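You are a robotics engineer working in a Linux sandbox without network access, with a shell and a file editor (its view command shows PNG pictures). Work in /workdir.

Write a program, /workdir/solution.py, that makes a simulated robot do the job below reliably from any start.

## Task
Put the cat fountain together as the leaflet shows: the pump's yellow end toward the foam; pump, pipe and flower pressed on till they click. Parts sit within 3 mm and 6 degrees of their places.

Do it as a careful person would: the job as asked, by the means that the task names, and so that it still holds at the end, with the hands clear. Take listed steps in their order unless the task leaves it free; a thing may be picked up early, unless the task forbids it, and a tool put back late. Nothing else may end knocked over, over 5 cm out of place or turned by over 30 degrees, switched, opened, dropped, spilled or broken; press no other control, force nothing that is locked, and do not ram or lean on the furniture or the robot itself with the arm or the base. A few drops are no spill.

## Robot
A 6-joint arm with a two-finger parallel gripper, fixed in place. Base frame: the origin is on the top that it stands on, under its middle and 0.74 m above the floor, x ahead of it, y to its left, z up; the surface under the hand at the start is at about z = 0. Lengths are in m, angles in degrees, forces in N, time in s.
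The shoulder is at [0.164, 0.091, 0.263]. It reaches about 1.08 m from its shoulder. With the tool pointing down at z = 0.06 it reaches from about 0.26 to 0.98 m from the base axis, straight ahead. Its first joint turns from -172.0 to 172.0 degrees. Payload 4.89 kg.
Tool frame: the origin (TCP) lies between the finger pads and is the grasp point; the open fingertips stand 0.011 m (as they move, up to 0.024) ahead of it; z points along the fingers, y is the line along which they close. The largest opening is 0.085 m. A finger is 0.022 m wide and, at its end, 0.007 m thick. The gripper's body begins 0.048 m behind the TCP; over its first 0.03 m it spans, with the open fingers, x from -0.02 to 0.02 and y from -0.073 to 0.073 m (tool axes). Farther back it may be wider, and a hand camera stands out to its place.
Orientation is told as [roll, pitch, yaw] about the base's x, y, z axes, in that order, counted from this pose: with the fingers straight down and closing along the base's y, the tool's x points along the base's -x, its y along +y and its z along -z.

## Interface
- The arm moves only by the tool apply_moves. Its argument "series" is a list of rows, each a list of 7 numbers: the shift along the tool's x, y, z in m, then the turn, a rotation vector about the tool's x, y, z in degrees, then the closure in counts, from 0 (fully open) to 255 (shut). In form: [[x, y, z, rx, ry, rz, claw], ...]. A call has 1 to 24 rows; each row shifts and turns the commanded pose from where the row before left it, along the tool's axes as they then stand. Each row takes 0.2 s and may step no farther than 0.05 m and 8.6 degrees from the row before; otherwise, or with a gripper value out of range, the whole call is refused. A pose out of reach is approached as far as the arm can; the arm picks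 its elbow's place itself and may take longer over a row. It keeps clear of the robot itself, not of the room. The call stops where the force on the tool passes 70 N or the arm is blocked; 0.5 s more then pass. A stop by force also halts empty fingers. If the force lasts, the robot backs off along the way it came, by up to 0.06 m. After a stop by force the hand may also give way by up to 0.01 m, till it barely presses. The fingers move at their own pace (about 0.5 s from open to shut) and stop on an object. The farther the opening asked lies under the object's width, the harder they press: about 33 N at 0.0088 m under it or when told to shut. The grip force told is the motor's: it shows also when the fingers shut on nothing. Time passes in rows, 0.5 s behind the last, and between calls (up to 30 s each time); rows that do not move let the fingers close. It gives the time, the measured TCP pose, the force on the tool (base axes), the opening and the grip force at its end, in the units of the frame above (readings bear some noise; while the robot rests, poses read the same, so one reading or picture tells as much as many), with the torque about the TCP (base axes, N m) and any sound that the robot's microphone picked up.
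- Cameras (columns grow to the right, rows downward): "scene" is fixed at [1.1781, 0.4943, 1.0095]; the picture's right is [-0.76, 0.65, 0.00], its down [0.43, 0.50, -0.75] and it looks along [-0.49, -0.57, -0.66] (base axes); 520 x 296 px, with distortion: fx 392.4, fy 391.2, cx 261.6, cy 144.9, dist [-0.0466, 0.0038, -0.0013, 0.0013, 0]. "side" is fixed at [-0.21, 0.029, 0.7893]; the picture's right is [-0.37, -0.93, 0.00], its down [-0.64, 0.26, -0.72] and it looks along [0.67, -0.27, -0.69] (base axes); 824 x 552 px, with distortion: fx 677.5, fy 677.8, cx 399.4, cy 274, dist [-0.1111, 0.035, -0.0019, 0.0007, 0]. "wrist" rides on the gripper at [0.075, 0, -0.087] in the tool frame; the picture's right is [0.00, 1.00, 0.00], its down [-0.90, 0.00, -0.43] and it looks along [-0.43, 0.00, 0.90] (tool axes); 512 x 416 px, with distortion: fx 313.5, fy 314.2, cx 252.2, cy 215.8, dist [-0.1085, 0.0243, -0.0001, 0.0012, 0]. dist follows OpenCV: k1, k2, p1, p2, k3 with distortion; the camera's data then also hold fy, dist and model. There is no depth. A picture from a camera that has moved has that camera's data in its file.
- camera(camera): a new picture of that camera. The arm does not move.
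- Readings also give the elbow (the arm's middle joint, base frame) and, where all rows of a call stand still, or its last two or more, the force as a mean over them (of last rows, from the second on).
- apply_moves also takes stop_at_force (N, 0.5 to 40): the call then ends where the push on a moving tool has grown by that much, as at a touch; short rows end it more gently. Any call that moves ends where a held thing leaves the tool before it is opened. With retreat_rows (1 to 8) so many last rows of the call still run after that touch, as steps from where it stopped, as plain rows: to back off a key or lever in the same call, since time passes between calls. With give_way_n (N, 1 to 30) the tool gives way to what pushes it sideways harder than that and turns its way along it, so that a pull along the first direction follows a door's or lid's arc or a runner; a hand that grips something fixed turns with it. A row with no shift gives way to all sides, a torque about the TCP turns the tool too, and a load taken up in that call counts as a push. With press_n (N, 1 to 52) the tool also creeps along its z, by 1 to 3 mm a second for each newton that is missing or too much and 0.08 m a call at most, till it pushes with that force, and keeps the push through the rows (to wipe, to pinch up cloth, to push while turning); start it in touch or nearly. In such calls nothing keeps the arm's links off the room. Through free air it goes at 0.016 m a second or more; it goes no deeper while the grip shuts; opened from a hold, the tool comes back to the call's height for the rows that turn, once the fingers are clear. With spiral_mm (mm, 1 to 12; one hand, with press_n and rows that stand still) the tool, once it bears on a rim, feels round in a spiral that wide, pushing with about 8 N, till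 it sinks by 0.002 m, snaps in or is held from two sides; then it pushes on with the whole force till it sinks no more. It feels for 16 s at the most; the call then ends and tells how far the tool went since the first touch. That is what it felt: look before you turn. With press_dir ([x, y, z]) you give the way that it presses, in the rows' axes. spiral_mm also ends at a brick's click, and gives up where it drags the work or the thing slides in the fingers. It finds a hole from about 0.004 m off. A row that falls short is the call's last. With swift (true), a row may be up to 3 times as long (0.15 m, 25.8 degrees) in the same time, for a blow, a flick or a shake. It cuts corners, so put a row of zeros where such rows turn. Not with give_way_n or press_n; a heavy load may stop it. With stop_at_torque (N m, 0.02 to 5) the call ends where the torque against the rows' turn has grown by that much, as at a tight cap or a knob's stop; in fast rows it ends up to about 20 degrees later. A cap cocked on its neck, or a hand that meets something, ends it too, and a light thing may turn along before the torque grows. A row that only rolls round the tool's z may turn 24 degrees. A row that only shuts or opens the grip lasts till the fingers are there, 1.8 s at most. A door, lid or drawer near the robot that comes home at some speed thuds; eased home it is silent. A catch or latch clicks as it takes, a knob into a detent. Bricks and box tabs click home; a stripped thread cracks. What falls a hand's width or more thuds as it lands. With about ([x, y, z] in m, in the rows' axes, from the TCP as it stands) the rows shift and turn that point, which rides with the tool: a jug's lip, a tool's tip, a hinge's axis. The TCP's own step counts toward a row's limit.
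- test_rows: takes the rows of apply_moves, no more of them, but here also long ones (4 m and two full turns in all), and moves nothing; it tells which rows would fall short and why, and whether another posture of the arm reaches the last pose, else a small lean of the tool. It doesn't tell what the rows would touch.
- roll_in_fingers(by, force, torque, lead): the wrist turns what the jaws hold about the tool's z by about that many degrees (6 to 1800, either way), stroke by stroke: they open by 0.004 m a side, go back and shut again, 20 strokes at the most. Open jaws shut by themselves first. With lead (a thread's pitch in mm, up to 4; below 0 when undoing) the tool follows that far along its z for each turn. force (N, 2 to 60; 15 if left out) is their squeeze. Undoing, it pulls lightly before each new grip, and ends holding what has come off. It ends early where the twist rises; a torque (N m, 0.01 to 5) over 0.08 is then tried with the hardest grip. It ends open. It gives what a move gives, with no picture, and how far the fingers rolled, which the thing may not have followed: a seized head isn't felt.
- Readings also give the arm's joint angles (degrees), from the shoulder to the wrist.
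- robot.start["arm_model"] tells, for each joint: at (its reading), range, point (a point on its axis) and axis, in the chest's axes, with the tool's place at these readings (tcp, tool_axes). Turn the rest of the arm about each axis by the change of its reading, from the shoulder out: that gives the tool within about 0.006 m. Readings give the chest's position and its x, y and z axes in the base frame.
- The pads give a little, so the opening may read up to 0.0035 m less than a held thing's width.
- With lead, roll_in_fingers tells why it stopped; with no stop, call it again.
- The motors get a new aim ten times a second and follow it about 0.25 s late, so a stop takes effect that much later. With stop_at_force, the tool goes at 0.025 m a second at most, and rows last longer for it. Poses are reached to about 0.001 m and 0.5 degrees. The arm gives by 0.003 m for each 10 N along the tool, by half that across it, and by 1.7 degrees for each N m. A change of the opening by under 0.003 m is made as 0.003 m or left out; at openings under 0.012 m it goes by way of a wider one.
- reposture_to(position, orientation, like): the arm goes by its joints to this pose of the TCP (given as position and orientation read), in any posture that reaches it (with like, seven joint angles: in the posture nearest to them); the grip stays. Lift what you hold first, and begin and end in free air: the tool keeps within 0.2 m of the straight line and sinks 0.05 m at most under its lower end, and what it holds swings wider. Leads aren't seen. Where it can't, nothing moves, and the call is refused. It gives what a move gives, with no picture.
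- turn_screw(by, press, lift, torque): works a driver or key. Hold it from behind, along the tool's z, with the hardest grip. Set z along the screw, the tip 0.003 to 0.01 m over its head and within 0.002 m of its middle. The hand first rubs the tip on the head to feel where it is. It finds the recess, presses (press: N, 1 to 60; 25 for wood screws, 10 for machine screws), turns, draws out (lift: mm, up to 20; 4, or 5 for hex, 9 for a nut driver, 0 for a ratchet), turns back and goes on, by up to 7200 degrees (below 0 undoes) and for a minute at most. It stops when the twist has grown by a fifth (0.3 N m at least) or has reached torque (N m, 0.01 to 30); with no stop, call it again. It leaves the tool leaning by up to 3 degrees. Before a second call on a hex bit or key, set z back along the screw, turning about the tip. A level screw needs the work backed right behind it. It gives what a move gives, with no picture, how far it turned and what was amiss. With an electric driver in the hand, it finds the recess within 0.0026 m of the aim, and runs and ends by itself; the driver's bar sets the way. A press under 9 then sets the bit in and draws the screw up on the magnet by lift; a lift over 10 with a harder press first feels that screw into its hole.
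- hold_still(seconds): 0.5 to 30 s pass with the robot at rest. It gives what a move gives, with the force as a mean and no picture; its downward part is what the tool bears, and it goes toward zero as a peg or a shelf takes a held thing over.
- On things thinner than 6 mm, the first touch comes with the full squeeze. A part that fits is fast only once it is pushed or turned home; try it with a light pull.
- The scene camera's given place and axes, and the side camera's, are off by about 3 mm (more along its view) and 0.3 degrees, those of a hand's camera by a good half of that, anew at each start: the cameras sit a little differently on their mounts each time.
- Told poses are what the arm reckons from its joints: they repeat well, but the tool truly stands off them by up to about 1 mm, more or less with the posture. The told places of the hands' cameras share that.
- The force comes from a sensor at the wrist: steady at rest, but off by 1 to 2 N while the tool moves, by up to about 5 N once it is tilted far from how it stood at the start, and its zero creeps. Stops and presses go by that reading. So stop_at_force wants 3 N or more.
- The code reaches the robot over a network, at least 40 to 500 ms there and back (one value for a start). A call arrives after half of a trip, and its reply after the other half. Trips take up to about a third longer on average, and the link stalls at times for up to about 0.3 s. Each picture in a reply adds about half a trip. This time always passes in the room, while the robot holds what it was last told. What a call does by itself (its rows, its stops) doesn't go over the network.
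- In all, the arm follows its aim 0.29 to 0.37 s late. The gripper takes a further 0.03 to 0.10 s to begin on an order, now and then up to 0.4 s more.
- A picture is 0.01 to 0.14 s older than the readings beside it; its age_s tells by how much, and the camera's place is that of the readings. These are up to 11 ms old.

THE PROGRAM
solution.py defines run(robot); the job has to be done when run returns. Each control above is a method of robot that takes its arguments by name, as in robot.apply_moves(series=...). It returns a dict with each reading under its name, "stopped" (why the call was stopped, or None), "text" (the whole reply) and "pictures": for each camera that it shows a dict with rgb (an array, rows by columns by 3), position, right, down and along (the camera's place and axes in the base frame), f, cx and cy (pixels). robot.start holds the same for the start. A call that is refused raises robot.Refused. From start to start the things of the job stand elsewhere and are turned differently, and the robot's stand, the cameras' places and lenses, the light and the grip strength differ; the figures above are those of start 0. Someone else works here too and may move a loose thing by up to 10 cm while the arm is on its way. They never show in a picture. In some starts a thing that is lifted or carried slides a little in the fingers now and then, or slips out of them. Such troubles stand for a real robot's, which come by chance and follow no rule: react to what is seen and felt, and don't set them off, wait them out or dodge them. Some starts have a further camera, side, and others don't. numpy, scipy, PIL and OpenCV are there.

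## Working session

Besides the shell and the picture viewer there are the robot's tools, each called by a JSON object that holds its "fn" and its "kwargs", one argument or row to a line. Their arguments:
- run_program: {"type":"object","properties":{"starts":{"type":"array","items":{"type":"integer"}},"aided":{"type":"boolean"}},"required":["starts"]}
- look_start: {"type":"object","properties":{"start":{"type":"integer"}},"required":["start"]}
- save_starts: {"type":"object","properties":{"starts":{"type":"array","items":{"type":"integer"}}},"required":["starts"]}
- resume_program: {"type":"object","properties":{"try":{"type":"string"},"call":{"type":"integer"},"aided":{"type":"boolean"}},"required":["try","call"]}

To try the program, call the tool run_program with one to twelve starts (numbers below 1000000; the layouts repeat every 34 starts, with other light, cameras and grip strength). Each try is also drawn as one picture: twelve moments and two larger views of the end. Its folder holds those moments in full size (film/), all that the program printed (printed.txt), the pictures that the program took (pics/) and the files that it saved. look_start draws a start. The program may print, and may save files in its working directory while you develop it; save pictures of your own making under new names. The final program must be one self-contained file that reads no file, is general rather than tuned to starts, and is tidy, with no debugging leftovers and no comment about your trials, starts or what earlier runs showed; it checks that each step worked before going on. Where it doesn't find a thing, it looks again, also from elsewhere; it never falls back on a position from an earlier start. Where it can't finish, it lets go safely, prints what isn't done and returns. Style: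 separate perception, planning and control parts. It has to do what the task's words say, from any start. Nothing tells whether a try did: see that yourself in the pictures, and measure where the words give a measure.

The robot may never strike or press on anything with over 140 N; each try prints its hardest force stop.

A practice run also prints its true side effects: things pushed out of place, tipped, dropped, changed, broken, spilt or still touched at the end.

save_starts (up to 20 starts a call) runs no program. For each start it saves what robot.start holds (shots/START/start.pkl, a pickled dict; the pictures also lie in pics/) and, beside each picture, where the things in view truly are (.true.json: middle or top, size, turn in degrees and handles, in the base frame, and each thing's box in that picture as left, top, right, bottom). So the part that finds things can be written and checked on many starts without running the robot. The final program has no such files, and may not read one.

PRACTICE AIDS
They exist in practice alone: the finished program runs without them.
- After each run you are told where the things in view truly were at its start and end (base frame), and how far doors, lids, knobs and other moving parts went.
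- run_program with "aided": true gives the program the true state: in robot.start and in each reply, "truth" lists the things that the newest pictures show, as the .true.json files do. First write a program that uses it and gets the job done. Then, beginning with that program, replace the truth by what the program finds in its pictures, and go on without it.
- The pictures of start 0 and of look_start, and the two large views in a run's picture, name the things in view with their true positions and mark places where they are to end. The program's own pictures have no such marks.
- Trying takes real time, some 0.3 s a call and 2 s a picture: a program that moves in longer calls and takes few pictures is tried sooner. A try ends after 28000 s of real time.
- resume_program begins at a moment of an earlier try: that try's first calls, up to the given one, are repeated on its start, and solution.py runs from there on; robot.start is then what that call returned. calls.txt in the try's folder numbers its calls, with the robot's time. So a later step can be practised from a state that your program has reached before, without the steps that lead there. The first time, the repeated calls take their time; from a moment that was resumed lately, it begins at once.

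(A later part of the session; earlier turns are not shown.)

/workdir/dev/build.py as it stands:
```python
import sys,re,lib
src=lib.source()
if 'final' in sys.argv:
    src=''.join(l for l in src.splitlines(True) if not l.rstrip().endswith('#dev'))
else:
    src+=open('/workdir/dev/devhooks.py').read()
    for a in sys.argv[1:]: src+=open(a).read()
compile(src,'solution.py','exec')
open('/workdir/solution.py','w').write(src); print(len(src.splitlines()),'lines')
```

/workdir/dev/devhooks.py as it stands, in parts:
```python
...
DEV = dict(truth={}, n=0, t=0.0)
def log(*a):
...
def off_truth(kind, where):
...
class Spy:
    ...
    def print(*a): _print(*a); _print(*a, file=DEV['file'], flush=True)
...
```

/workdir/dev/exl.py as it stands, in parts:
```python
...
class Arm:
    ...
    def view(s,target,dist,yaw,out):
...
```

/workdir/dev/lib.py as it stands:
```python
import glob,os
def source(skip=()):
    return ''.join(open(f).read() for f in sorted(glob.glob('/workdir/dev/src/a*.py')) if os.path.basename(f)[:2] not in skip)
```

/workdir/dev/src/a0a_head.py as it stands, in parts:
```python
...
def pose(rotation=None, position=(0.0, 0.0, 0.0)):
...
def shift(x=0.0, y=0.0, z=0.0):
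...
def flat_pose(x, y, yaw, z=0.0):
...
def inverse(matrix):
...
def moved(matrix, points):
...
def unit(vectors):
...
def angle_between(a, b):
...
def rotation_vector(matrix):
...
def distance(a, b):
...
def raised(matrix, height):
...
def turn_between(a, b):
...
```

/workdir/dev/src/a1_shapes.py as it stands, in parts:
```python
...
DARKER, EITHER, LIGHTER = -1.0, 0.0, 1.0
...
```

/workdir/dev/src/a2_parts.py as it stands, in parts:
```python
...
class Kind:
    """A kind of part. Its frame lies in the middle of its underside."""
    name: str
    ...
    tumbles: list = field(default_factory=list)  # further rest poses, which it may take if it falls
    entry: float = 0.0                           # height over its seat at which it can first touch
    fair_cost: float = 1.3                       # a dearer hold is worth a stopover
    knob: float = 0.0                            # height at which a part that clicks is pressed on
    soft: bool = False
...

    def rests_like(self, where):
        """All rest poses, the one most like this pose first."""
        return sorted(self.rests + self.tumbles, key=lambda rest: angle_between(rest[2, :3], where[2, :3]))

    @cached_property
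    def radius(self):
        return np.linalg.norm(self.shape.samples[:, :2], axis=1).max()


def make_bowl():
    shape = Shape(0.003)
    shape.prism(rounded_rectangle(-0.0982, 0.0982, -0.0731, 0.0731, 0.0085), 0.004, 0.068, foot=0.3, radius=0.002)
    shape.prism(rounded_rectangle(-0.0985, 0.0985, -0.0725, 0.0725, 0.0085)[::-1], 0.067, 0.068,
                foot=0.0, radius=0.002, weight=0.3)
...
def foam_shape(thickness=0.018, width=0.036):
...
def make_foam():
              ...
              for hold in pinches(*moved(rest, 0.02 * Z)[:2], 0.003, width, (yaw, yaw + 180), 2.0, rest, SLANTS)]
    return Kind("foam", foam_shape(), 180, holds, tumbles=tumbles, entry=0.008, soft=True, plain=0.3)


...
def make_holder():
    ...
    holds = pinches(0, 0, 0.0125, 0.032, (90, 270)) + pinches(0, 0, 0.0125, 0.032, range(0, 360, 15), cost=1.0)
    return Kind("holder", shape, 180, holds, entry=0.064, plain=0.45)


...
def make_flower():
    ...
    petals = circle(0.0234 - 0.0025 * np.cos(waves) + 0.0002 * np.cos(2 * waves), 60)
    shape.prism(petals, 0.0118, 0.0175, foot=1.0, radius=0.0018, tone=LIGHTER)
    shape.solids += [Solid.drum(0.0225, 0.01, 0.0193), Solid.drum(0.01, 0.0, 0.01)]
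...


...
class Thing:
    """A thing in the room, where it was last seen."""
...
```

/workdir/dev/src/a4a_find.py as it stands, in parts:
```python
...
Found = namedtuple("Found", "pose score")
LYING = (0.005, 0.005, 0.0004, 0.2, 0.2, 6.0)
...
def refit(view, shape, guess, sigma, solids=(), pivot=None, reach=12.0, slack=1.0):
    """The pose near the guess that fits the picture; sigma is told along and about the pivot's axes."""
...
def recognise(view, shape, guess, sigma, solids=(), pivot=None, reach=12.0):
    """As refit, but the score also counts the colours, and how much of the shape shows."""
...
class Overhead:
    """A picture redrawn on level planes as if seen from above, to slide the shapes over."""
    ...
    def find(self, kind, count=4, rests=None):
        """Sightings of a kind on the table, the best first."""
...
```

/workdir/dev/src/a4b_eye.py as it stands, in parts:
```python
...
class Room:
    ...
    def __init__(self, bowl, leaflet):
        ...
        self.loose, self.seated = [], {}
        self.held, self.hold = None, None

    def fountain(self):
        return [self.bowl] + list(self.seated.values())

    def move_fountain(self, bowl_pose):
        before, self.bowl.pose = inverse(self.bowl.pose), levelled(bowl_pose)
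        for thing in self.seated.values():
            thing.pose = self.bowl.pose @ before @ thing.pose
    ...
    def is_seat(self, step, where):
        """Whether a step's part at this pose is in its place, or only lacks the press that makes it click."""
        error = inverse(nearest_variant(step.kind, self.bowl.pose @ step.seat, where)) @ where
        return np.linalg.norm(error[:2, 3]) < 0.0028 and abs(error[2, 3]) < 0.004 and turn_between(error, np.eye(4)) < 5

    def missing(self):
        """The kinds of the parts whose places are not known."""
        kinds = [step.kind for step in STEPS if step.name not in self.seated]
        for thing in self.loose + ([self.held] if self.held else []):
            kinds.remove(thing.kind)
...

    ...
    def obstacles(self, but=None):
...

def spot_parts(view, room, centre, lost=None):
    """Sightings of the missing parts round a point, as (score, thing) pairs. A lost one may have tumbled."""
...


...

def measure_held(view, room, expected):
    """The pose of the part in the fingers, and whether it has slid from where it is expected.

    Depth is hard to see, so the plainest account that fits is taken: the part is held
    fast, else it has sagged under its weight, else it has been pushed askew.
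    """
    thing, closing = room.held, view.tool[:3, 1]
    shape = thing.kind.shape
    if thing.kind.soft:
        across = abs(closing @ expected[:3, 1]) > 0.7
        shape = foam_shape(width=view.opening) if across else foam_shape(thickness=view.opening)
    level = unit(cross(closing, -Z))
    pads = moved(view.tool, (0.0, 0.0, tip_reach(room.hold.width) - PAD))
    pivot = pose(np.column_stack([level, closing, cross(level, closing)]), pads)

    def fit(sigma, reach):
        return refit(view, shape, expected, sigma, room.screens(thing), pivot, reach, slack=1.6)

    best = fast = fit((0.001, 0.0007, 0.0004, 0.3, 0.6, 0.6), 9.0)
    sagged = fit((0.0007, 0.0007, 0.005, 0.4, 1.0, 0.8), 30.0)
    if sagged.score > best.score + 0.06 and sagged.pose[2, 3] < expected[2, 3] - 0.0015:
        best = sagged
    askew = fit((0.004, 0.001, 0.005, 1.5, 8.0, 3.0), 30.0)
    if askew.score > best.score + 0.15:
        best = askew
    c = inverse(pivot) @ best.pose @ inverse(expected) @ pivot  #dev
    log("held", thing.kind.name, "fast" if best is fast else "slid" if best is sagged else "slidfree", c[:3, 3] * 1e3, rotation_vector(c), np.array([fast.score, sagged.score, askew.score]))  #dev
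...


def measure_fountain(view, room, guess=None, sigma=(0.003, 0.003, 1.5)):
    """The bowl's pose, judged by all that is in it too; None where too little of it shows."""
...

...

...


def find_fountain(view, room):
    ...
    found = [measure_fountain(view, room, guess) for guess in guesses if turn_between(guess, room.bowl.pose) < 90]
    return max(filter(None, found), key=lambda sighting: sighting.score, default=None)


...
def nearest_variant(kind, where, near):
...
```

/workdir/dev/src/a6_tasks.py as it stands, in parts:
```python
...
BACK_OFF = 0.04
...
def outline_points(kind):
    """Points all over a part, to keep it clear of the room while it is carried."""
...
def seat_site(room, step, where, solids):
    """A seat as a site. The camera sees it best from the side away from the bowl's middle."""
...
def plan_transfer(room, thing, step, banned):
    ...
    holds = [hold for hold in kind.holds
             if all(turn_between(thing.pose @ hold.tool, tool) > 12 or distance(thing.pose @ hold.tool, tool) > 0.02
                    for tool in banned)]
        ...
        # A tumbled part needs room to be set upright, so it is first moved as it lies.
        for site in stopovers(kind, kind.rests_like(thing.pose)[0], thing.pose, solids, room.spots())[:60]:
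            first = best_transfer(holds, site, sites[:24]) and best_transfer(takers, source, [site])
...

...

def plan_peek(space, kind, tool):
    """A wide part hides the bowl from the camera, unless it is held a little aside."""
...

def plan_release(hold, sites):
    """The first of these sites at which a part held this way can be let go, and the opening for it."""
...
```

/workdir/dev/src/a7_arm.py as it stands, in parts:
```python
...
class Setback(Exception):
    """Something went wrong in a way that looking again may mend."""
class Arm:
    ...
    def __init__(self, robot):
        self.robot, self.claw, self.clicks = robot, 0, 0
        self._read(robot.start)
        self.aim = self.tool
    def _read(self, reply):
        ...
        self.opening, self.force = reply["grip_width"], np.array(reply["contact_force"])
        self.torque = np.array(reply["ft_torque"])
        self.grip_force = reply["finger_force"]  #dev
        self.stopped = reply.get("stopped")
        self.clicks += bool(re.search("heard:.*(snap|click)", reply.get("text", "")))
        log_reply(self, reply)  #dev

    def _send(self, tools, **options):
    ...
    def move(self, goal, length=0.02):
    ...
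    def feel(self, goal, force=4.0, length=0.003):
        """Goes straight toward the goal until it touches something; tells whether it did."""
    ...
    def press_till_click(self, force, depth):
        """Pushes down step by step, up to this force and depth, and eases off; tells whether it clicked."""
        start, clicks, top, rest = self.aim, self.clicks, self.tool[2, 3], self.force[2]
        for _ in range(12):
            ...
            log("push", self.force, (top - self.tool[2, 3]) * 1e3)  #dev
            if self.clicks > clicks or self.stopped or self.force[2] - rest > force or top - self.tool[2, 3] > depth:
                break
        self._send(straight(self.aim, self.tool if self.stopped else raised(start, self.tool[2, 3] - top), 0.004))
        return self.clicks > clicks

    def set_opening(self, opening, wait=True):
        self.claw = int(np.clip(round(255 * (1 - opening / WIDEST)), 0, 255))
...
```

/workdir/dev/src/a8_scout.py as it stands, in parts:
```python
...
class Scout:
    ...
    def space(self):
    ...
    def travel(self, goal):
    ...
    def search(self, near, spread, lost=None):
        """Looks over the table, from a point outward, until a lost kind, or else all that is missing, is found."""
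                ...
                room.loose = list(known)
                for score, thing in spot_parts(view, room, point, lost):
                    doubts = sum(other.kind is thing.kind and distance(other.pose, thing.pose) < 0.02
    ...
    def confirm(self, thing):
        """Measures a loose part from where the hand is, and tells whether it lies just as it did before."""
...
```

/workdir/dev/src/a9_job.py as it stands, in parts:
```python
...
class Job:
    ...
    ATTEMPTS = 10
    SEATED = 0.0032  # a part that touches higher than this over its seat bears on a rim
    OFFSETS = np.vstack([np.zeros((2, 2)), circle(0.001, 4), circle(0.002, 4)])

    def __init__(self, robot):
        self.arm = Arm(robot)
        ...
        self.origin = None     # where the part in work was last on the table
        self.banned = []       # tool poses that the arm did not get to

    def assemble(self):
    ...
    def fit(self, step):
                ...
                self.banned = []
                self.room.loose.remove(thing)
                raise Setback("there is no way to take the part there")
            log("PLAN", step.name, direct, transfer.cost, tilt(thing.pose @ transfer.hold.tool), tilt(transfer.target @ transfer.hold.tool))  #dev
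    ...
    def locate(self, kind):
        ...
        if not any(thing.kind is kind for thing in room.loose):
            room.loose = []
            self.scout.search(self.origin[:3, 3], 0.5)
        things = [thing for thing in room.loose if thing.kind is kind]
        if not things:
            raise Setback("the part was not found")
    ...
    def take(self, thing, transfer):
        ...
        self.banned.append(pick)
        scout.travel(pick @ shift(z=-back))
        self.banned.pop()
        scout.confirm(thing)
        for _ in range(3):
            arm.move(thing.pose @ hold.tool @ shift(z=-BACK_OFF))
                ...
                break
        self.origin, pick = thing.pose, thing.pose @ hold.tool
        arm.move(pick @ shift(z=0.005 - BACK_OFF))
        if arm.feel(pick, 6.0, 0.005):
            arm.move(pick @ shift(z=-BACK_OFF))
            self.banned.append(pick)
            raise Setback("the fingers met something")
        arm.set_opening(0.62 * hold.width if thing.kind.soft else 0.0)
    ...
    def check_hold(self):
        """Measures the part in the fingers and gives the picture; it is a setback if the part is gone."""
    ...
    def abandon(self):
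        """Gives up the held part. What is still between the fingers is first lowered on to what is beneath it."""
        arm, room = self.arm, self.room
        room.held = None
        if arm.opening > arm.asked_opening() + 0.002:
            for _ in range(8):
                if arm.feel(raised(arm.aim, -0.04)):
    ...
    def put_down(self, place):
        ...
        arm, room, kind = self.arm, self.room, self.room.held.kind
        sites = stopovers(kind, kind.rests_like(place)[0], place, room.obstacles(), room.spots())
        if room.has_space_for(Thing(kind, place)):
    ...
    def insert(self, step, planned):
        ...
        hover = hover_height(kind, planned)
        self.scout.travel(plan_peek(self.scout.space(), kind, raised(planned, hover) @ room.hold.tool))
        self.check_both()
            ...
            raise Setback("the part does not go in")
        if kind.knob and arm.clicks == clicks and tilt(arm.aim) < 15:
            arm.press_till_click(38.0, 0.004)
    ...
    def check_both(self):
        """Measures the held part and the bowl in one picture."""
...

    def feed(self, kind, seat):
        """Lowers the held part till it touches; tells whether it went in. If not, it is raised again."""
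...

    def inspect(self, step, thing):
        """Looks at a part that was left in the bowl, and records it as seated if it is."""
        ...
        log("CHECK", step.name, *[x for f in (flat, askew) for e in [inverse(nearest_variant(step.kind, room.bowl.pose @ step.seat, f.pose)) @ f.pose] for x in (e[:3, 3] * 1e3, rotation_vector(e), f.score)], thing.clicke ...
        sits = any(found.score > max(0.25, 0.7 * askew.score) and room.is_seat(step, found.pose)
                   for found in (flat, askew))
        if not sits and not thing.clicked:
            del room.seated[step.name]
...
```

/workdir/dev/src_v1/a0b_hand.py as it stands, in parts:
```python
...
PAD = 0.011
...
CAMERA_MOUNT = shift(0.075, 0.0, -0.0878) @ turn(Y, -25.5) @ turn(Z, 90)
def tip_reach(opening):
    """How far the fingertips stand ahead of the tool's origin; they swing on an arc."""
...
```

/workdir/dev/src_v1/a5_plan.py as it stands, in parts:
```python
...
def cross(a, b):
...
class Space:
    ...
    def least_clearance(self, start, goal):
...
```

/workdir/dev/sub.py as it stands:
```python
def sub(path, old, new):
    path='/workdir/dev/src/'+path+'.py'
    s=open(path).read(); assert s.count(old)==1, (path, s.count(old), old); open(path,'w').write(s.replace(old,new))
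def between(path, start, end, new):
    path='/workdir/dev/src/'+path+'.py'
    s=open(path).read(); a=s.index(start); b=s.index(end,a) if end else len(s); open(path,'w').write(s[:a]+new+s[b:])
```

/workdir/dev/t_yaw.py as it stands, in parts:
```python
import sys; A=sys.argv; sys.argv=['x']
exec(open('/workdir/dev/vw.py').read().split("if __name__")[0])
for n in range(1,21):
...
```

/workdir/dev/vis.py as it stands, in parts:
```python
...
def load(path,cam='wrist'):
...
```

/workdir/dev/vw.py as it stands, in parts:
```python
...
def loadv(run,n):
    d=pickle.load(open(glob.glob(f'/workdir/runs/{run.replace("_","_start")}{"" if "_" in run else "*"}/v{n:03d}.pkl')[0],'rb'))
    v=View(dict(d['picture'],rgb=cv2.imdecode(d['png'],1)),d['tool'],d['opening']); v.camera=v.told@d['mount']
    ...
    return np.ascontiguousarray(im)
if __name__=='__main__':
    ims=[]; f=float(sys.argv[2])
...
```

View /workdir/dev/a.png

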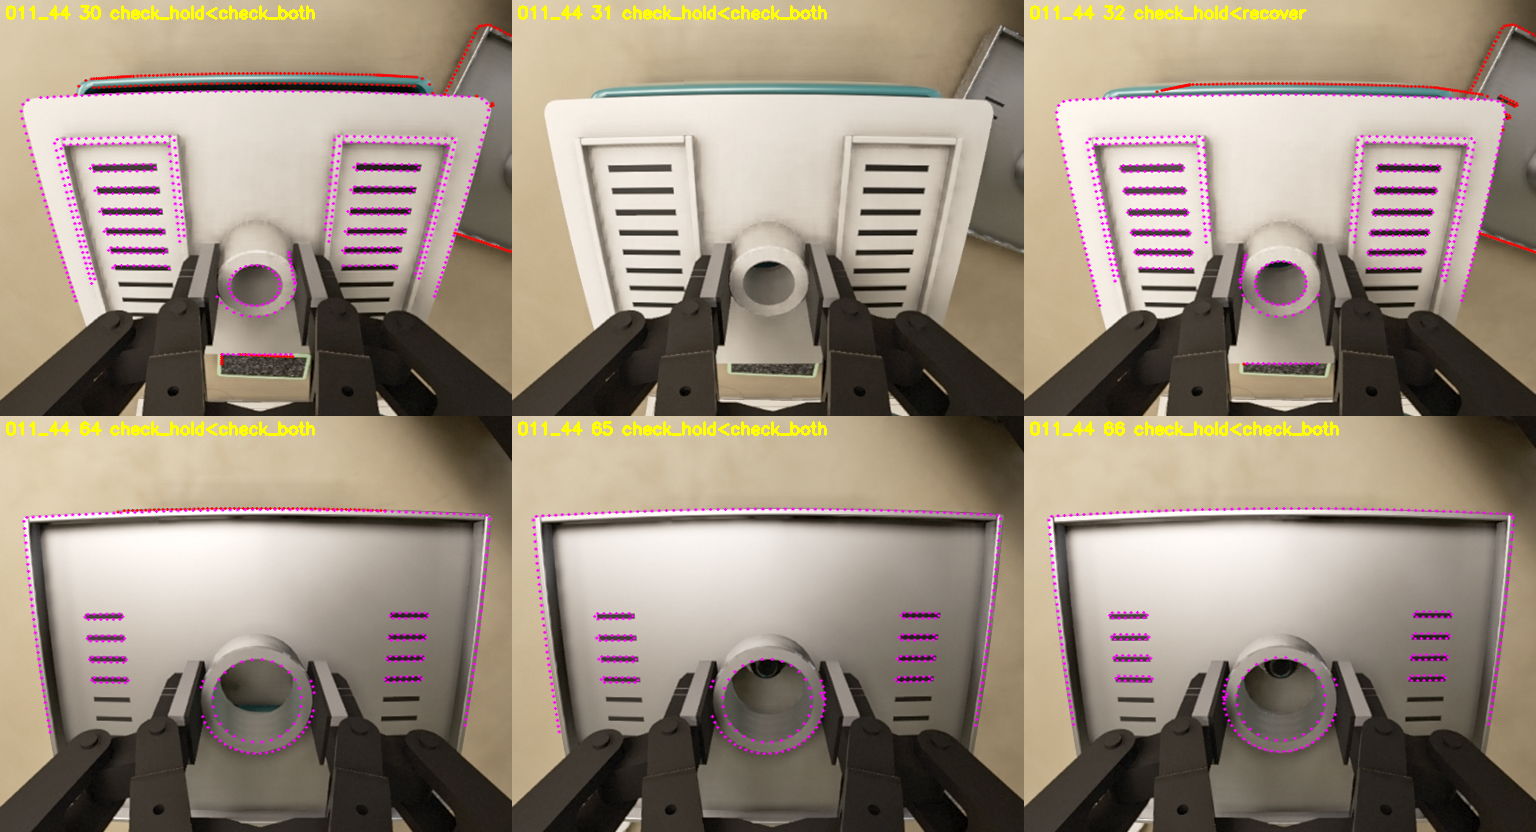

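```bash
cd /workdir/dev && cp -r src src_v2 && python3 - <<'EOF'
from sub import *
# parts
sub('a2_parts','''    entry: float = 0.0                           # height over its seat at which it can first touch
''','''    entry: float = 0.0                           # height over its seat at which it can first touch
    pushes: tuple = (4.0, 9.0)                   # the forces with which it is fed in
''')
sub('a2_parts','''    def rests_like(self, where):
        """All rest poses, the one most like this pose first."""
        return sorted(self.rests + self.tumbles, key=lambda rest: angle_between(rest[2, :3], where[2, :3]))
''','''    def rest_like(self, where):
        """The rest pose that is most like this pose."""
        return min(self.rests + self.tumbles, key=lambda rest: angle_between(rest[2, :3], where[2, :3]))
''')
sub('a2_parts','tumbles=tumbles, entry=0.008, soft=True, plain=0.3)','tumbles=tumbles, entry=0.008, pushes=(3.5,), soft=True, plain=0.3)')
sub('a2_parts','entry=0.064, plain=0.45)','entry=0.064, pushes=(4.0,), plain=0.45)')
sub('a2_parts','foot=1.0, radius=0.0018, tone=LIGHTER)','foot=1.0, radius=0.0018)')
sub('a6_tasks','kind.rests_like(thing.pose)[0]','kind.rest_like(thing.pose)')
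sub('a9_job','kind.rests_like(place)[0]','kind.rest_like(place)')
# room
sub('a4b_eye','''        self.held, self.hold = None, None

''','''        self.held, self.hold = None, None
        self.fallen = set()

    def rests(self, kind):
        """The ways in which a kind may lie now."""
        return kind.rests + (kind.tumbles if kind in self.fallen else [])

''')
between('a4b_eye','''        error = inverse(nearest_variant(step.kind, self.bowl.pose @ step.seat, where)) @ where''','''    def missing''','''        error = inverse(nearest_variant(step.kind, self.bowl.pose @ step.seat, where)) @ where
        points = outline_points(step.kind)
        rise = (moved(error, points) - points)[:, 2].max()
        return (np.linalg.norm(error[:2, 3]) < 0.0028 and turn_between(error, np.eye(4)) < 5
                and rise < (0.0045 if step.kind.knob else 0.0035))

''')
between('a4b_eye','def spot_parts','def measure_held','''def spot_parts(view, room, centre):
    """Sightings of the missing parts round a point, as (score, thing) pairs."""
    overhead = Overhead(view, centre, 0.45, 0.002, room.screens())
    sightings = [(found.score, Thing(kind, found.pose)) for kind in set(room.missing())
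                 for found in overhead.find(kind, 4, room.rests(kind))]
    log("spot", [(t.kind.name, round(float(s), 2), off_truth(t.kind, t.pose)) for s, t in sightings if s > 0.75 * t.kind.plain])  #dev
    return sightings


def measure_lying(view, room, thing):
    """A loose part's pose from a close picture. Nearby fits compete, as it may have been nudged or turned."""
    kind, screens = thing.kind, room.screens(thing)
    best = recognise(view, kind.shape, thing.pose, LYING, screens)
    rests = room.rests(kind) if best.score < 0.5 or kind in room.fallen else [kind.rest_like(thing.pose)]
    for found in Overhead(view, thing.pose[:2, 3], 0.16, 0.0015, screens).find(kind, 3, rests):
        if found.score > best.score + 0.05 and distance(found.pose, thing.pose) < 0.13:
            best = Found(nearest_variant(kind, found.pose, thing.pose), found.score)
    log("lying", kind.name, best.score, off_truth(kind, best.pose), distance(best.pose, thing.pose) * 1e3)  #dev
    return best


''')
between('a4b_eye','def measure_held','def measure_fountain','''def measure_held(view, room, expected):
    """The pose of the part in the fingers, and whether it has slid from where it is expected.

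    Depth is hard to see, so each freer account has to earn its freedom by a better fit.
    """
    thing, closing = room.held, view.tool[:3, 1]
    shape = thing.kind.shape
    if thing.kind.soft:
        across = abs(closing @ expected[:3, 1]) > 0.7
        shape = foam_shape(width=view.opening) if across else foam_shape(thickness=view.opening)
    level = unit(cross(closing, -Z))
    pads = moved(view.tool, (0.0, 0.0, tip_reach(room.hold.width) - PAD))
    pivot = pose(np.column_stack([level, closing, cross(level, closing)]), pads)
    accounts = (((0.001, 0.0007, 0.0004, 0.3, 0.6, 0.6), 9.0, 0.0),     # held fast
                ((0.0007, 0.0007, 0.0004, 0.3, 4.0, 0.6), 24.0, 0.03),  # swung about the line of the jaws
                ((0.0007, 0.0007, 0.0004, 0.3, 0.6, 5.0), 20.0, 0.03),  # twisted about the vertical
                ((0.0007, 0.0007, 0.005, 0.4, 1.0, 4.0), 30.0, 0.07),   # sagged under its weight
                ((0.004, 0.001, 0.005, 1.5, 8.0, 4.0), 30.0, 0.15))     # pushed askew
    fits = [refit(view, shape, expected, sigma, room.screens(thing), pivot, reach, 1.6) for sigma, reach, _ in accounts]
    best = int(np.argmax([found.score - handicap for found, (*_, handicap) in zip(fits, accounts)]))
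    c = inverse(pivot) @ fits[best].pose @ inverse(expected) @ pivot  #dev
    log("held", thing.kind.name, ["fast", "slid-swung", "slid-twist", "slid-sag", "slid-free"][best], c[:3, 3] * 1e3, rotation_vector(c), np.array([f.score for f in fits]))  #dev
    return fits[best], best > 0


''')
sub('a4b_eye','''    return max(filter(None, found), key=lambda sighting: sighting.score, default=None)
''','''    return max(filter(None, found), default=None,
               key=lambda sighting: sighting.score + 0.15 * (distance(sighting.pose, room.bowl.pose) < 0.008))
''')
sub('a8_scout','spot_parts(view, room, point, lost)','spot_parts(view, room, point)')
EOF
cat > t_held.py <<'EOF'
import sys,glob; A=sys.argv; sys.argv=['x']
exec(open('/workdir/dev/vw.py').read().split("if __name__")[0])
for run in A[2:]:
  for path in sorted(glob.glob('/workdir/runs/'+run.replace('_','_start')+'*')):
    run=path.split('/')[-1].replace('_start','_'); print('==',run); prev=False
    for f in sorted(glob.glob(path+'/v*.pkl')):
        n=int(f[-7:-4]); d=pickle.load(open(f,'rb'))
        if not d['held'] or d['held'][0] not in A[1]: prev=False; continue
        v,r,d=loadv(run,n)
        if not prev: grasp=r.hold.tool; k=0
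        prev=True; k+=1
        if k>7: continue
        DEV['t']=n; f,slid=measure_held(v,r,v.tool@inverse(grasp))
        if slid: grasp=inverse(f.pose)@v.tool
EOF
(python3 t_held.py flower,dish,pipe 009 010 011 > h1.txt &  python3 t_held.py holder,pump,foam,filter 009 010 011 > h2.txt; wait); cut -c1-130 h1.txt
```

```text
== 009_37
== 009_38
[36] held pipe fast [ 0.31  0.26 -0.12] [-0.01  0.23  0.15] [0.58 0.6  0.58 0.59 0.59]
[37] held pipe fast [-0.41  0.06 -0.42] [-0.03 -0.08 -0.01] [0.62 0.63 0.62 0.64 0.63]
[38] held pipe fast [-0.37  0.65 -0.37] [-0.03 -0.07 -0.07] [0.52 0.52 0.5  0.52 0.54]
[68] held dish fast [0.52 0.25 0.04] [0.01 0.03 0.14] [0.68 0.68 0.68 0.69 0.7 ]
[69] held dish fast [ 0.31  0.35 -0.05] [0.03 0.03 0.18] [0.73 0.73 0.73 0.73 0.76]
[70] held dish fast [ 0.29  0.29 -0.07] [0.04 0.06 0.16] [0.73 0.73 0.73 0.73 0.76]
== 009_39
[25] held pipe fast [0.1  0.1  0.03] [-0.   -0.12 -0.08] [0.58 0.59 0.58 0.59 0.61]
[26] held pipe fast [-0.31  0.08 -0.02] [-0.07 -0.07 -0.01] [0.62 0.63 0.62 0.62 0.62]
[27] held pipe fast [-0.44  0.3  -0.09] [-0.1  -0.14 -0.04] [0.59 0.6  0.59 0.59 0.6 ]
[50] held dish fast [ 0.45  0.63 -0.09] [-0.19  0.06 -0.05] [0.62 0.62 0.62 0.63 0.63]
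[51] held dish fast [0.27 0.61 0.05] [-0.08 -0.08 -0.05] [0.73 0.73 0.73 0.74 0.75]
[52] held dish fast [ 0.3   0.46 -0.16] [-0.08 -0.02 -0.05] [0.73 0.73 0.73 0.75 0.76]
== 009_40
== 010_37
[27] held pipe fast [ 0.13 -0.2   0.08] [ 0.   -0.13 -0.18] [0.57 0.58 0.57 0.57 0.58]
[28] held pipe fast [-0.64  0.16 -0.08] [-0.11 -0.16 -0.02] [0.62 0.63 0.62 0.62 0.63]
[29] held pipe fast [-0.56  0.15  0.08] [-0.07 -0.15 -0.02] [0.56 0.57 0.56 0.57 0.57]
[52] held dish fast [ 0.03  0.02 -0.35] [-0.08  0.14 -0.06] [0.72 0.72 0.72 0.73 0.73]
[53] held dish fast [-0.2   0.12 -0.15] [-0.   -0.05  0.01] [0.72 0.73 0.72 0.74 0.74]
[54] held dish fast [-0.14 -0.17 -0.06] [-0.06  0.05 -0.07] [0.75 0.75 0.75 0.75 0.76]
[55] held dish slid-swung [ 0.29  0.14 -0.13] [-0.06 -1.95 -0.04] [0.68 0.73 0.68 0.71 0.74]
[56] held dish fast [ 0.06 -0.   -0.17] [ 0.02 -0.22  0.  ] [0.73 0.73 0.73 0.74 0.74]
[60] held flower fast [-0.15  0.09 -0.4 ] [-0.02 -0.37  0.09] [0.64 0.65 0.64 0.66 0.67]
[61] held flower fast [-0.03  0.13 -0.05] [-0.05 -0.15  0.12] [0.63 0.63 0.63 0.63 0.63]
[62] held flower fast [ 0.07  0.15 -0.01] [-0.06 -0.1   0.13] [0.63 0.64 0.64 0.64 0.64]
== 010_40
[28] held pipe fast [-0.19  0.62  0.18] [-0.01 -0.34  0.29] [0.51 0.52 0.5  0.53 0.55]
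[29] held pipe fast [-0.06 -0.06  0.13] [ 0.   -0.05  0.03] [0.5  0.51 0.51 0.51 0.52]
[32] held pipe fast [0.27 0.16 0.05] [-0.   -0.06  0.16] [0.56 0.56 0.57 0.57 0.57]
[33] held pipe fast [-0.6   0.42  0.  ] [-0.11 -0.17 -0.05] [0.62 0.64 0.61 0.63 0.66]
[34] held pipe fast [-0.65  0.38  0.01] [-0.08 -0.22 -0.04] [0.56 0.59 0.55 0.57 0.6 ]
== 010_55
[30] held pipe slid-swung [0.17 0.51 0.02] [-0.08  5.45  0.01] [0.24 0.34 0.24 0.35 0.37]
[34] held pipe fast [0.61 0.26 0.11] [ 0.04 -0.25  0.  ] [0.56 0.56 0.56 0.56 0.57]
[35] held pipe fast [0.55 0.47 0.15] [-0.02 -0.36 -0.  ] [0.6  0.62 0.61 0.62 0.62]
[36] held pipe fast [0.72 0.37 0.15] [-0.01 -0.28  0.  ] [0.57 0.57 0.57 0.58 0.59]
[62] held dish fast [ 0.29  0.46 -0.19] [ 0.13  0.24 -0.13] [0.65 0.65 0.65 0.66 0.67]
[63] held dish fast [ 0.64 -0.02 -0.09] [ 0.06  0.12 -0.14] [0.75 0.75 0.75 0.75 0.76]
[64] held dish fast [ 0.45  0.15 -0.26] [ 0.08  0.09 -0.14] [0.76 0.76 0.76 0.77 0.77]
[65] held dish fast [ 0.24  0.2  -0.12] [ 0.01  0.11 -0.08] [0.77 0.77 0.77 0.78 0.78]
[69] held flower fast [ 0.    0.59 -0.3 ] [-0.04 -0.36  0.18] [0.57 0.58 0.57 0.59 0.59]
[70] held flower fast [-0.05  0.75 -0.14] [-0.05 -0.35  0.18] [0.55 0.57 0.55 0.56 0.57]
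[71] held flower fast [ 0.22  0.26 -0.1 ] [-0.06 -0.34  0.17] [0.6  0.61 0.6  0.6  0.62]
== 011_34
== 011_35
== 011_41
[23] held pipe fast [-0.07  0.13 -0.  ] [-0.   -0.07  0.07] [0.63 0.63 0.63 0.64 0.65]
[24] held pipe fast [-0.57 -0.13 -0.17] [-0.04 -0.15  0.01] [0.6  0.61 0.6  0.6  0.6 ]
[25] held pipe fast [-0.73 -0.49 -0.18] [-0.07 -0.18  0.05] [0.55 0.56 0.55 0.55 0.56]
[48] held dish fast [ 0.24 -0.25 -0.05] [-0.01  0.04  0.17] [0.68 0.68 0.68 0.69 0.69]
[49] held dish fast [ 0.49 -0.38 -0.21] [0.1  0.21 0.22] [0.7  0.68 0.7  0.71 0.71]
[50] held dish fast [ 0.51 -0.41 -0.22] [0.09 0.2  0.2 ] [0.73 0.73 0.73 0.74 0.74]
[54] held flower fast [-0.   -0.22 -0.39] [ 0.02 -0.3   0.01] [0.58 0.58 0.58 0.61 0.62]
[55] held flower fast [-0.43 -0.21 -0.26] [ 0.03 -0.1   0.02] [0.59 0.59 0.59 0.6  0.61]
[56] held flower fast [-0.14 -0.15 -0.2 ] [ 0.01 -0.04  0.05] [0.62 0.62 0.62 0.63 0.63]
== 011_42
[53] held pipe fast [ 0.1  -0.37 -0.06] [ 0.01  0.14 -0.12] [0.58 0.59 0.59 0.59 0.6 ]
[54] held pipe fast [-0.57 -0.19 -0.04] [ 0.04 -0.07  0.02] [0.55 0.54 0.53 0.55 0.59]
[55] held pipe fast [-0.24 -0.54 -0.04] [ 0.11 -0.04  0.06] [0.45 0.46 0.45 0.46 0.48]
[81] held dish fast [ 0.24 -0.15  0.14] [ 0.   -0.03 -0.08] [0.56 0.56 0.56 0.57 0.59]
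[82] held dish fast [ 0.62 -0.49  0.08] [0.21 0.05 0.12] [0.62 0.6  0.62 0.62 0.64]
[83] held dish fast [ 0.06 -0.35  0.01] [ 0.18 -0.05  0.05] [0.67 0.66 0.67 0.69 0.7 ]
[84] held dish slid-swung [ 0.59 -0.22  0.18] [-0.12 -1.89 -0.23] [0.61 0.67 0.61 0.65 0.69]
[85] held dish fast [ 0.01 -0.04 -0.06] [-0.13 -0.14 -0.03] [0.67 0.67 0.67 0.68 0.68]
[89] held flower fast [-0.41 -0.46 -0.37] [ 0.02 -0.27 -0.03] [0.49 0.51 0.49 0.53 0.54]
[90] held flower slid-sag [ 0.12 -0.15 -2.12] [-0.02 -0.22  6.69] [0.38 0.38 0.51 0.59 0.59]
[91] held flower fast [ 0.16 -0.16 -0.03] [-0.   -0.09  0.11] [0.55 0.56 0.56 0.57 0.57]
== 011_43
[27] held pipe fast [ 0.23  0.1  -0.09] [-0.01  0.11 -0.23] [0.62 0.62 0.62 0.63 0.64]
[28] held pipe fast [-0.37 -0.13  0.03] [-0.03 -0.12  0.01] [0.6  0.61 0.6  0.6  0.6 ]
[29] held pipe fast [-0.46 -0.18 -0.02] [-0.02 -0.14  0.02] [0.55 0.55 0.54 0.54 0.55]
[52] held dish fast [ 0.15  0.04 -0.13] [-0.03  0.    0.  ] [0.6 0.6 0.6 0.6 0.6]
[53] held dish fast [0.28 0.16 0.05] [-0.04 -0.01  0.1 ] [0.65 0.65 0.65 0.65 0.65]
[54] held dish fast [ 0.17 -0.   -0.06] [ 0.01 -0.04  0.01] [0.67 0.67 0.67 0.67 0.66]
[58] held flower fast [ 0.12  0.57 -0.35] [-0.05 -0.27  0.05] [0.49 0.5  0.49 0.52 0.53]
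[59] held flower fast [ 0.    0.11 -0.42] [-0.07 -0.18  0.03] [0.56 0.56 0.56 0.61 0.63]
[60] held flower fast [ 0.15  0.25 -0.46] [-0.06 -0.23  0.13] [0.6  0.6  0.59 0.64 0.66]
== 011_44
[21] held pipe fast [ 0.46  0.49 -0.07] [-0.02  0.08 -0.26] [0.66 0.66 0.66 0.67 0.67]
[22] held pipe slid-sag [ 0.11 -0.11 -2.28] [-0.01  0.06  0.5 ] [0.44 0.47 0.39 0.56 0.58]
[23] held pipe fast [-0.06 -0.03 -0.2 ] [-0.   -0.12  0.  ] [0.54 0.54 0.54 0.56 0.58]
[59] held dish slid-swung [-0.52 -0.06  0.01] [ -0.02 -10.33  -0.21] [0.04 0.2  0.06 0.1  0.23]
[63] held dish fast [-0.01 -0.11  0.24] [ 0.09 -0.23 -0.13] [0.72 0.72 0.72 0.73 0.73]
[64] held dish fast [ 0.18 -0.39  0.28] [ 0.17 -0.3  -0.09] [0.76 0.76 0.76 0.77 0.77]
[65] held dish fast [0.14 0.32 0.23] [-0.13 -0.24 -0.16] [0.76 0.76 0.76 0.78 0.78]
[66] held dish fast [-0.3   0.11  0.14] [ 0.11 -0.43 -0.15] [0.78 0.78 0.78 0.78 0.78]
[70] held flower fast [-0.68  0.1  -0.21] [-0.04 -0.17  0.02] [0.62 0.62 0.62 0.63 0.64]
[71] held flower slid-twist [-0.87  0.1  -0.45] [ 0.02 -0.35 -6.27] [0.37 0.38 0.51 0.54 0.52]
[72] held flower fast [ 0.29  0.08 -0.18] [ 0.01 -0.27 -0.07] [0.54 0.54 0.54 0.55 0.56]
```

```bash
cd /workdir/dev && grep -E "==|slid" h2.txt | cut -c1-140; grep -c fast h2.txt; cd /workdir/dev; python3 t_slips.py 011 2>/dev/null | head -30
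```

```text
== 009_37
[23] held foam slid-sag [ 0.1  -0.18 -2.81] [0.02 0.25 0.06] [0.63 0.6  0.6  0.74 0.78]
[26] held foam slid-sag [-0.24  0.17  1.65] [-0.02 -0.34  0.19] [0.71 0.77 0.65 0.84 0.9 ]
[32] held foam slid-sag [-0.05 -0.   -2.74] [-0.02 -0.01  1.63] [0.52 0.46 0.42 0.71 0.64]
[34] held foam slid-sag [-0.18  0.06  2.27] [ 0.01 -0.27 -1.18] [0.63 0.6  0.49 0.87 0.9 ]
[56] held foam slid-twist [-0.27  0.03 -0.1 ] [-0.   -0.01  0.43] [0.57 0.57 0.61 0.62 0.61]
[64] held foam slid-free [-3.23  0.06 -1.62] [ -0.01 -11.33  -0.53] [0.35 0.35 0.35 0.53 0.62]
[65] held foam slid-free [3.67 0.03 1.73] [-0.07  5.36  0.19] [0.25 0.25 0.26 0.35 0.55]
[67] held foam slid-free [5.61 0.49 3.6 ] [ 0.09 10.79  0.  ] [0.17 0.13 0.17 0.49 0.61]
== 009_38
[15] held foam slid-sag [-0.09  0.58  5.25] [ 0.   -0.02  0.01] [0.21 0.32 0.3  0.86 0.87]
[21] held foam slid-sag [-0.23  0.09 -6.33] [ 0.02 -0.14  0.14] [0.31 0.29 0.3  0.72 0.72]
[32] held foam slid-twist [-0.23  0.08 -0.06] [-0.01 -0.01  0.85] [0.54 0.54 0.57 0.57 0.59]
[50] held filter slid-sag [ 0.16  0.95 18.1 ] [-0.03 -0.48  0.98] [0.19 0.24 0.19 0.49 0.52]
== 009_39
[33] held holder slid-sag [0.19 0.23 3.5 ] [ 0.07 -0.26  2.32] [0.48 0.54 0.62 0.79 0.79]
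== 009_40
[14] held pump slid-swung [-0.01  0.02  0.05] [ 0.01  1.63 -0.05] [0.7  0.74 0.7  0.73 0.74]
[40] held foam slid-swung [-0.21  0.18 -0.12] [-0.01  2.57 -0.  ] [0.54 0.62 0.55 0.55 0.57]
[47] held foam slid-free [ 2.76  0.65 -2.74] [ 0.36 12.3   0.6 ] [0.49 0.48 0.48 0.4  0.73]
[54] held foam slid-sag [ 0.04  0.16 -2.59] [-0.02  0.08  0.59] [0.57 0.61 0.53 0.7  0.76]
[56] held foam slid-swung [-0.12  0.46 -0.01] [ 0.01 -0.28 -0.05] [0.51 0.54 0.53 0.53 0.64]
[57] held foam slid-free [ 1.25 -0.15 -1.82] [ 0.16  5.05 -0.49] [0.44 0.49 0.44 0.43 0.75]
[59] held foam slid-twist [ 0.49 -0.21  0.16] [ 0.01  0.   -0.4 ] [0.66 0.65 0.76 0.76 0.74]
[63] held foam slid-sag [-0.19  0.03  1.32] [-0.   -0.27  0.18] [0.76 0.82 0.76 0.86 0.88]
[64] held foam slid-swung [-0.17 -0.21 -0.06] [ 0.01  1.01 -0.01] [0.79 0.83 0.79 0.81 0.83]
[68] held foam slid-swung [-0.48  0.32 -0.15] [-0.02 -2.56 -0.  ] [0.81 0.86 0.78 0.78 0.87]
[72] held foam slid-swung [0.21 0.11 0.1 ] [-0.01 -1.3   0.  ] [0.83 0.86 0.83 0.86 0.89]
[74] held foam slid-sag [-0.04 -0.   -2.57] [-0.01 -0.01  0.69] [0.66 0.48 0.32 0.88 0.88]
[76] held foam slid-swung [ 0.32 -0.02  0.17] [ 0.01 -2.23 -0.02] [0.75 0.86 0.75 0.82 0.89]
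== 010_37
[15] held foam slid-swung [0.15 0.05 0.07] [-0.   -1.45 -0.  ] [0.87 0.91 0.87 0.89 0.92]
[16] held foam slid-swung [ 0.17 -0.13  0.07] [ 0.01 -1.42 -0.01] [0.82 0.87 0.82 0.89 0.9 ]
[21] held foam slid-free [ 1.18 -0.26 -1.69] [-0.06 10.12  0.82] [0.59 0.61 0.6  0.6  0.82]
[23] held foam slid-sag [-0.02 -0.19  0.99] [-0.01  0.03 -0.01] [0.48 0.48 0.48 0.57 0.5 ]
== 010_40
[11] held pump slid-swung [0.03 0.41 0.01] [-0.01  1.5  -0.04] [0.68 0.71 0.68 0.69 0.71]
[12] held pump slid-free [-8.64  1.81 -0.27] [-0.02 -1.53 10.83] [0.03 0.04 0.04 0.08 0.28]
[16] held pump slid-swung [-0.14  0.29 -0.12] [0.03 1.65 0.02] [0.68 0.73 0.68 0.71 0.66]
== 010_55
[14] held pump slid-swung [ 0.03  0.62 -0.21] [0.01 1.52 0.05] [0.59 0.62 0.59 0.62 0.64]
[19] held foam slid-sag [-0.02  0.6   3.38] [-0.02 -0.11 -0.75] [0.5  0.47 0.41 0.76 0.78]
[24] held foam slid-free [ 1.13  1.   -0.96] [ 0.6  11.16  0.51] [0.54 0.55 0.53 0.53 0.7 ]
[46] held filter slid-free [-0.8  -0.15 27.79] [-0.08 -4.76 -0.02] [0.24 0.31 0.19 0.57 0.74]
[57] held filter slid-swung [1.02 0.09 0.34] [ 0.   -3.64 -0.11] [0.58 0.79 0.59 0.72 0.8 ]
== 011_34
[23] held pump slid-sag [-0.48 -0.58  1.61] [-0.14 -0.13  0.28] [0.58 0.61 0.57 0.66 0.69]
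[26] held pump slid-twist [ 0.65 -0.35 -0.06] [-0.05  0.15  0.56] [0.43 0.49 0.49 0.48 0.57]
== 011_35
== 011_41
[10] held pump slid-swung [ 0.3  -0.01  0.04] [-0.01 -2.72  0.18] [0.62 0.67 0.61 0.69 0.7 ]
== 011_42
[37] held pump slid-swung [-0.18  0.15 -0.18] [0.01 1.64 0.1 ] [0.6  0.64 0.58 0.6  0.62]
[47] held foam slid-swung [ 0.39 -0.22  0.14] [ 0.01 -1.06 -0.01] [0.73 0.78 0.74 0.78 0.8 ]
[76] held filter slid-swung [ 0.29 -0.39 -0.04] [ 0.02 -3.01 -0.01] [0.65 0.77 0.65 0.73 0.77]
== 011_43
[22] held foam slid-swung [ 0.48 -0.05  0.15] [ 0.   -0.97 -0.01] [0.78 0.81 0.77 0.83 0.86]
== 011_44
[10] held pump slid-swung [ 0.19 -0.01  0.07] [-0.02 -2.3   0.16] [0.72 0.76 0.72 0.73 0.77]
[16] held foam slid-sag [0.05 0.52 7.41] [-0.01 -0.09  0.4 ] [0.39 0.41 0.37 0.84 0.84]
[31] held holder slid-swung [ 0.84  0.19 -0.05] [ 0.08 -4.73  0.04] [0.61 0.87 0.61 0.85 0.87]
211
011_44 37 holder dt 3 held pose [ 48.52 -18.4    7.75] from [0.486, -0.184, 0.015] 0 to [0.482, -0.187, 0.015] 0 open 0.0
011_44 59 dish dt 2 held pose [18.71 20.21  3.25] from [0.183, 0.199, 0.017] 0 to [0.188, 0.203, 0.017] 0 open 0.0444
```

```bash
cd /workdir/dev && python3 - <<'EOF'
from sub import *
between('a4b_eye','''    accounts = (((0.001''','''    fits = [refit''','''    swing = 0.03 if thing.kind.large else 0.08
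    accounts = (((0.001, 0.0007, 0.0004, 0.3, 0.6, 0.6), 9.0, 0.0),      # held fast
                ((0.0007, 0.0007, 0.0004, 0.3, 4.0, 0.6), 24.0, swing),  # swung about the line of the jaws
                ((0.0007, 0.0007, 0.0004, 0.3, 0.6, 5.0), 20.0, 0.06),   # twisted about the vertical
                ((0.0007, 0.0007, 0.005, 0.4, 1.0, 4.0), 30.0, 0.07),    # sagged under its weight
                ((0.004, 0.001, 0.005, 1.5, 8.0, 4.0), 30.0, 0.15))      # pushed askew
''')
sub('a2_parts','''        return np.linalg.norm(self.shape.samples[:, :2], axis=1).max()
''','''        return np.linalg.norm(self.shape.samples[:, :2], axis=1).max()

    @property
    def large(self):
        """Whether it is large enough for a slight tilt to show in a picture."""
        return self.radius > 0.04
''')
between('a6_tasks','def plan_peek','def plan_release','''def plan_peek(space, kind, where, hold):
    """The tool's pose over the bowl. A part as wide as the bowl is held aside, lest it hide the bowl from the camera."""
    tool = where @ hold.tool
    camera = (hold.tool @ CAMERA_MOUNT)[:3, 3] * (1, 1, 0)
    overhang = (outline_points(kind) @ unit(camera)).max() - np.linalg.norm(camera)
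    aside = where @ shift(*(-unit(camera) * (0.016 + 0.8 * max(0.0, overhang)))) @ hold.tool
    return aside if kind.radius > 0.09 and space.least_clearance(aside, tool) > 0.003 else tool


''')
# arm
sub('a7_arm','''        self.robot, self.claw, self.clicks = robot, 0, 0
''','''        self.robot, self.claw = robot, 0
        self.clicks = self.pops = 0
''')
sub('a7_arm','''        self.torque = np.array(reply["ft_torque"])
''','')
sub('a7_arm','''        self.clicks += bool(re.search("heard:.*(snap|click)", reply.get("text", "")))
''','''        self.clicks += bool(re.search("heard:.*(snap|click)", reply.get("text", "")))
        self.pops += bool(re.search("heard:.*pop", reply.get("text", "")))
''')
sub('a7_arm','''        """Pushes down step by step, up to this force and depth, and eases off; tells whether it clicked."""
''','''        """Pushes down step by step, up to this force and depth, and eases off.

        It ends at the first click, unless a joint has popped open that may need a click of its own.
        """
''')
sub('a7_arm','''            if self.clicks > clicks or self.stopped or self.force[2] - rest > force or top - self.tool[2, 3] > depth:
                break
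''','''            done = self.clicks > clicks and not self.pops
            sunk = top - self.tool[2, 3] > depth + 0.002 * self.pops
            if done or sunk or self.stopped or self.force[2] - rest > force:
                break
''')
sub('a7_arm','''0.004))
        return self.clicks > clicks
''','''0.004))
''')
# job
between('a9_job','    SEATED = ','    def __init__','''    # Where a part is tried over its seat, one after the other: x, y and yaw.
    TRIALS = [(0.0, 0.0, 0.0)] + [(size * x, size * y, yaw) for size, yaw in ((0.0007, 0.0), (0.0008, 0.3), (0.0016, -0.3))
                                  for x, y in ((0, 1), (0, -1), (1, 0), (-1, 0))]

''')
sub('a9_job','''        self.banned = []       # tool poses that the arm did not get to
''','''        self.banned = []       # tool poses from which a pick has failed
''')
sub('a9_job','''        scout.travel(pick @ shift(z=-back))
        self.banned.pop()
        scout.confirm(thing)
''','''        scout.travel(pick @ shift(z=-back))
        scout.confirm(thing)
''')
sub('a9_job','''        self.origin, pick = thing.pose, thing.pose @ hold.tool
        arm.move(pick @ shift(z=0.005 - BACK_OFF))
        if arm.feel(pick, 6.0, 0.005):
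            arm.move(pick @ shift(z=-BACK_OFF))
            self.banned.append(pick)
''','''        self.origin, pick = thing.pose, thing.pose @ hold.tool
        arm.move(pick @ shift(z=0.005 - BACK_OFF))
        if arm.feel(pick, 6.0, 0.005):
            arm.move(pick @ shift(z=-BACK_OFF))
''')
sub('a9_job','''        room.loose.remove(thing)
        miss = inverse(pick)''','''        self.banned.pop()
        room.loose.remove(thing)
        miss = inverse(pick)''')
sub('a6_tasks','distance(thing.pose @ hold.tool, tool) > 0.02','distance(thing.pose @ hold.tool, tool) > 0.011')
sub('a9_job','''        arm, room = self.arm, self.room
        room.held = None
''','''        arm, room = self.arm, self.room
        room.fallen.add(room.held.kind)
        room.held = None
''')
sub('a9_job','''            room.loose = []
            self.scout.search(self.origin[:3, 3], 0.5)
''','''            room.loose = []
            room.fallen.add(kind)
            self.scout.search(self.origin[:3, 3], 0.5)
''')
between('a9_job','''        self.scout.travel(plan_peek''','''        if kind.knob and arm.clicks''','''        self.scout.travel(plan_peek(self.scout.space(), kind, raised(planned, hover), room.hold))
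        self.check_both()
        arm.move(raised(room.seat(step) @ variant, hover) @ room.hold.tool)
        level = kind.entry
        for trial in self.TRIALS:
            arm.move(raised(room.seat(step) @ variant, level + 0.008) @ room.hold.tool)
            self.check_both()
            seat = room.seat(step) @ variant
            _, opening = plan_release(room.hold, [seat_site(room, step, seat, room.obstacles())])
            if opening is None:
                raise Setback("the part cannot go in as it is held")
            clicks = arm.clicks
            level = self.feed(kind, seat @ flat_pose(*trial), level + 0.003)
            if level is None:
                break
        else:
            raise Setback("the part does not go in")
''')
between('a9_job','''    def feed(''','''    def inspect''','''    def feed(self, kind, seat, height):
        """Lowers the held part from this height. Gives None if it goes in, else the height at which it catches."""
        arm, hold = self.arm, self.room.hold
        arm.move(raised(seat, height) @ hold.tool)
        for force in kind.pushes:
            touched = arm.feel(raised(seat, -0.006) @ hold.tool, force, 0.001 if kind.soft else 0.002)
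            error = inverse(seat) @ arm.tool @ inverse(hold.tool)
            log("touch", kind.name, error[:3, 3] * 1e3, rotation_vector(error), arm.force, touched)  #dev
            if touched and error[2, 3] < (0.0035 if kind.knob else 0.0024):
                return None
        if not kind.large:
            return kind.entry
        self.check_hold()  # a large part swings in the fingers where its edge catches
        return float(np.clip(error[2, 3], 0.003, kind.entry))

''')
sub('a9_job','''        sits = any(found.score > max(0.25, 0.7 * askew.score) and room.is_seat(step, found.pose)
                   for found in (flat, askew))
''','''        needed = max(0.25, (0.95 if step.kind.large else 0.7) * askew.score)
        sits = any(found.score > needed and room.is_seat(step, found.pose) for found in (flat, askew))
''')
EOF
sed -n '/    def insert/,/    def inspect/p' src/a9_job.py; python3 build.py
```

```text
    def insert(self, step, planned):
        """Carries the held part over its seat, feeds it in, lets go and looks at the result."""
        arm, room, kind = self.arm, self.room, step.kind
        variant = inverse(room.seat(step)) @ planned
        hover = hover_height(kind, planned)
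        self.scout.travel(plan_peek(self.scout.space(), kind, raised(planned, hover), room.hold))
        self.check_both()
        arm.move(raised(room.seat(step) @ variant, hover) @ room.hold.tool)
        level = kind.entry
        for trial in self.TRIALS:
            arm.move(raised(room.seat(step) @ variant, level + 0.008) @ room.hold.tool)
            self.check_both()
            seat = room.seat(step) @ variant
            _, opening = plan_release(room.hold, [seat_site(room, step, seat, room.obstacles())])
            if opening is None:
                raise Setback("the part cannot go in as it is held")
            clicks = arm.clicks
            level = self.feed(kind, seat @ flat_pose(*trial), level + 0.003)
            if level is None:
                break
        else:
            raise Setback("the part does not go in")
        if kind.knob and arm.clicks == clicks and tilt(arm.aim) < 15:
            arm.press_till_click(38.0, 0.004)
        thing = self.let_go(opening)
        thing.clicked = arm.clicks > clicks
        room.loose.append(thing)
        arm.move(arm.aim @ shift(z=-BACK_OFF), 0.015)
        self.inspect(step, thing)

    def check_both(self):
        """Measures the held part and the bowl in one picture."""
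        if not self.scout.track_fountain(self.check_hold()):
            raise Setback("the bowl has been moved")

    def feed(self, kind, seat, height):
        """Lowers the held part from this height. Gives None if it goes in, else the height at which it catches."""
        arm, hold = self.arm, self.room.hold
        arm.move(raised(seat, height) @ hold.tool)
        for force in kind.pushes:
            touched = arm.feel(raised(seat, -0.006) @ hold.tool, force, 0.001 if kind.soft else 0.002)
            error = inverse(seat) @ arm.tool @ inverse(hold.tool)
            log("touch", kind.name, error[:3, 3] * 1e3, rotation_vector(error), arm.force, touched)  #dev
            if touched and error[2, 3] < (0.0035 if kind.knob else 0.0024):
                return None
        if not kind.large:
            return kind.entry
        self.check_hold()  # a large part swings in the fingers where its edge catches
        return float(np.clip(error[2, 3], 0.003, kind.entry))

    def inspect(self, step, thing):
2003 lines
```

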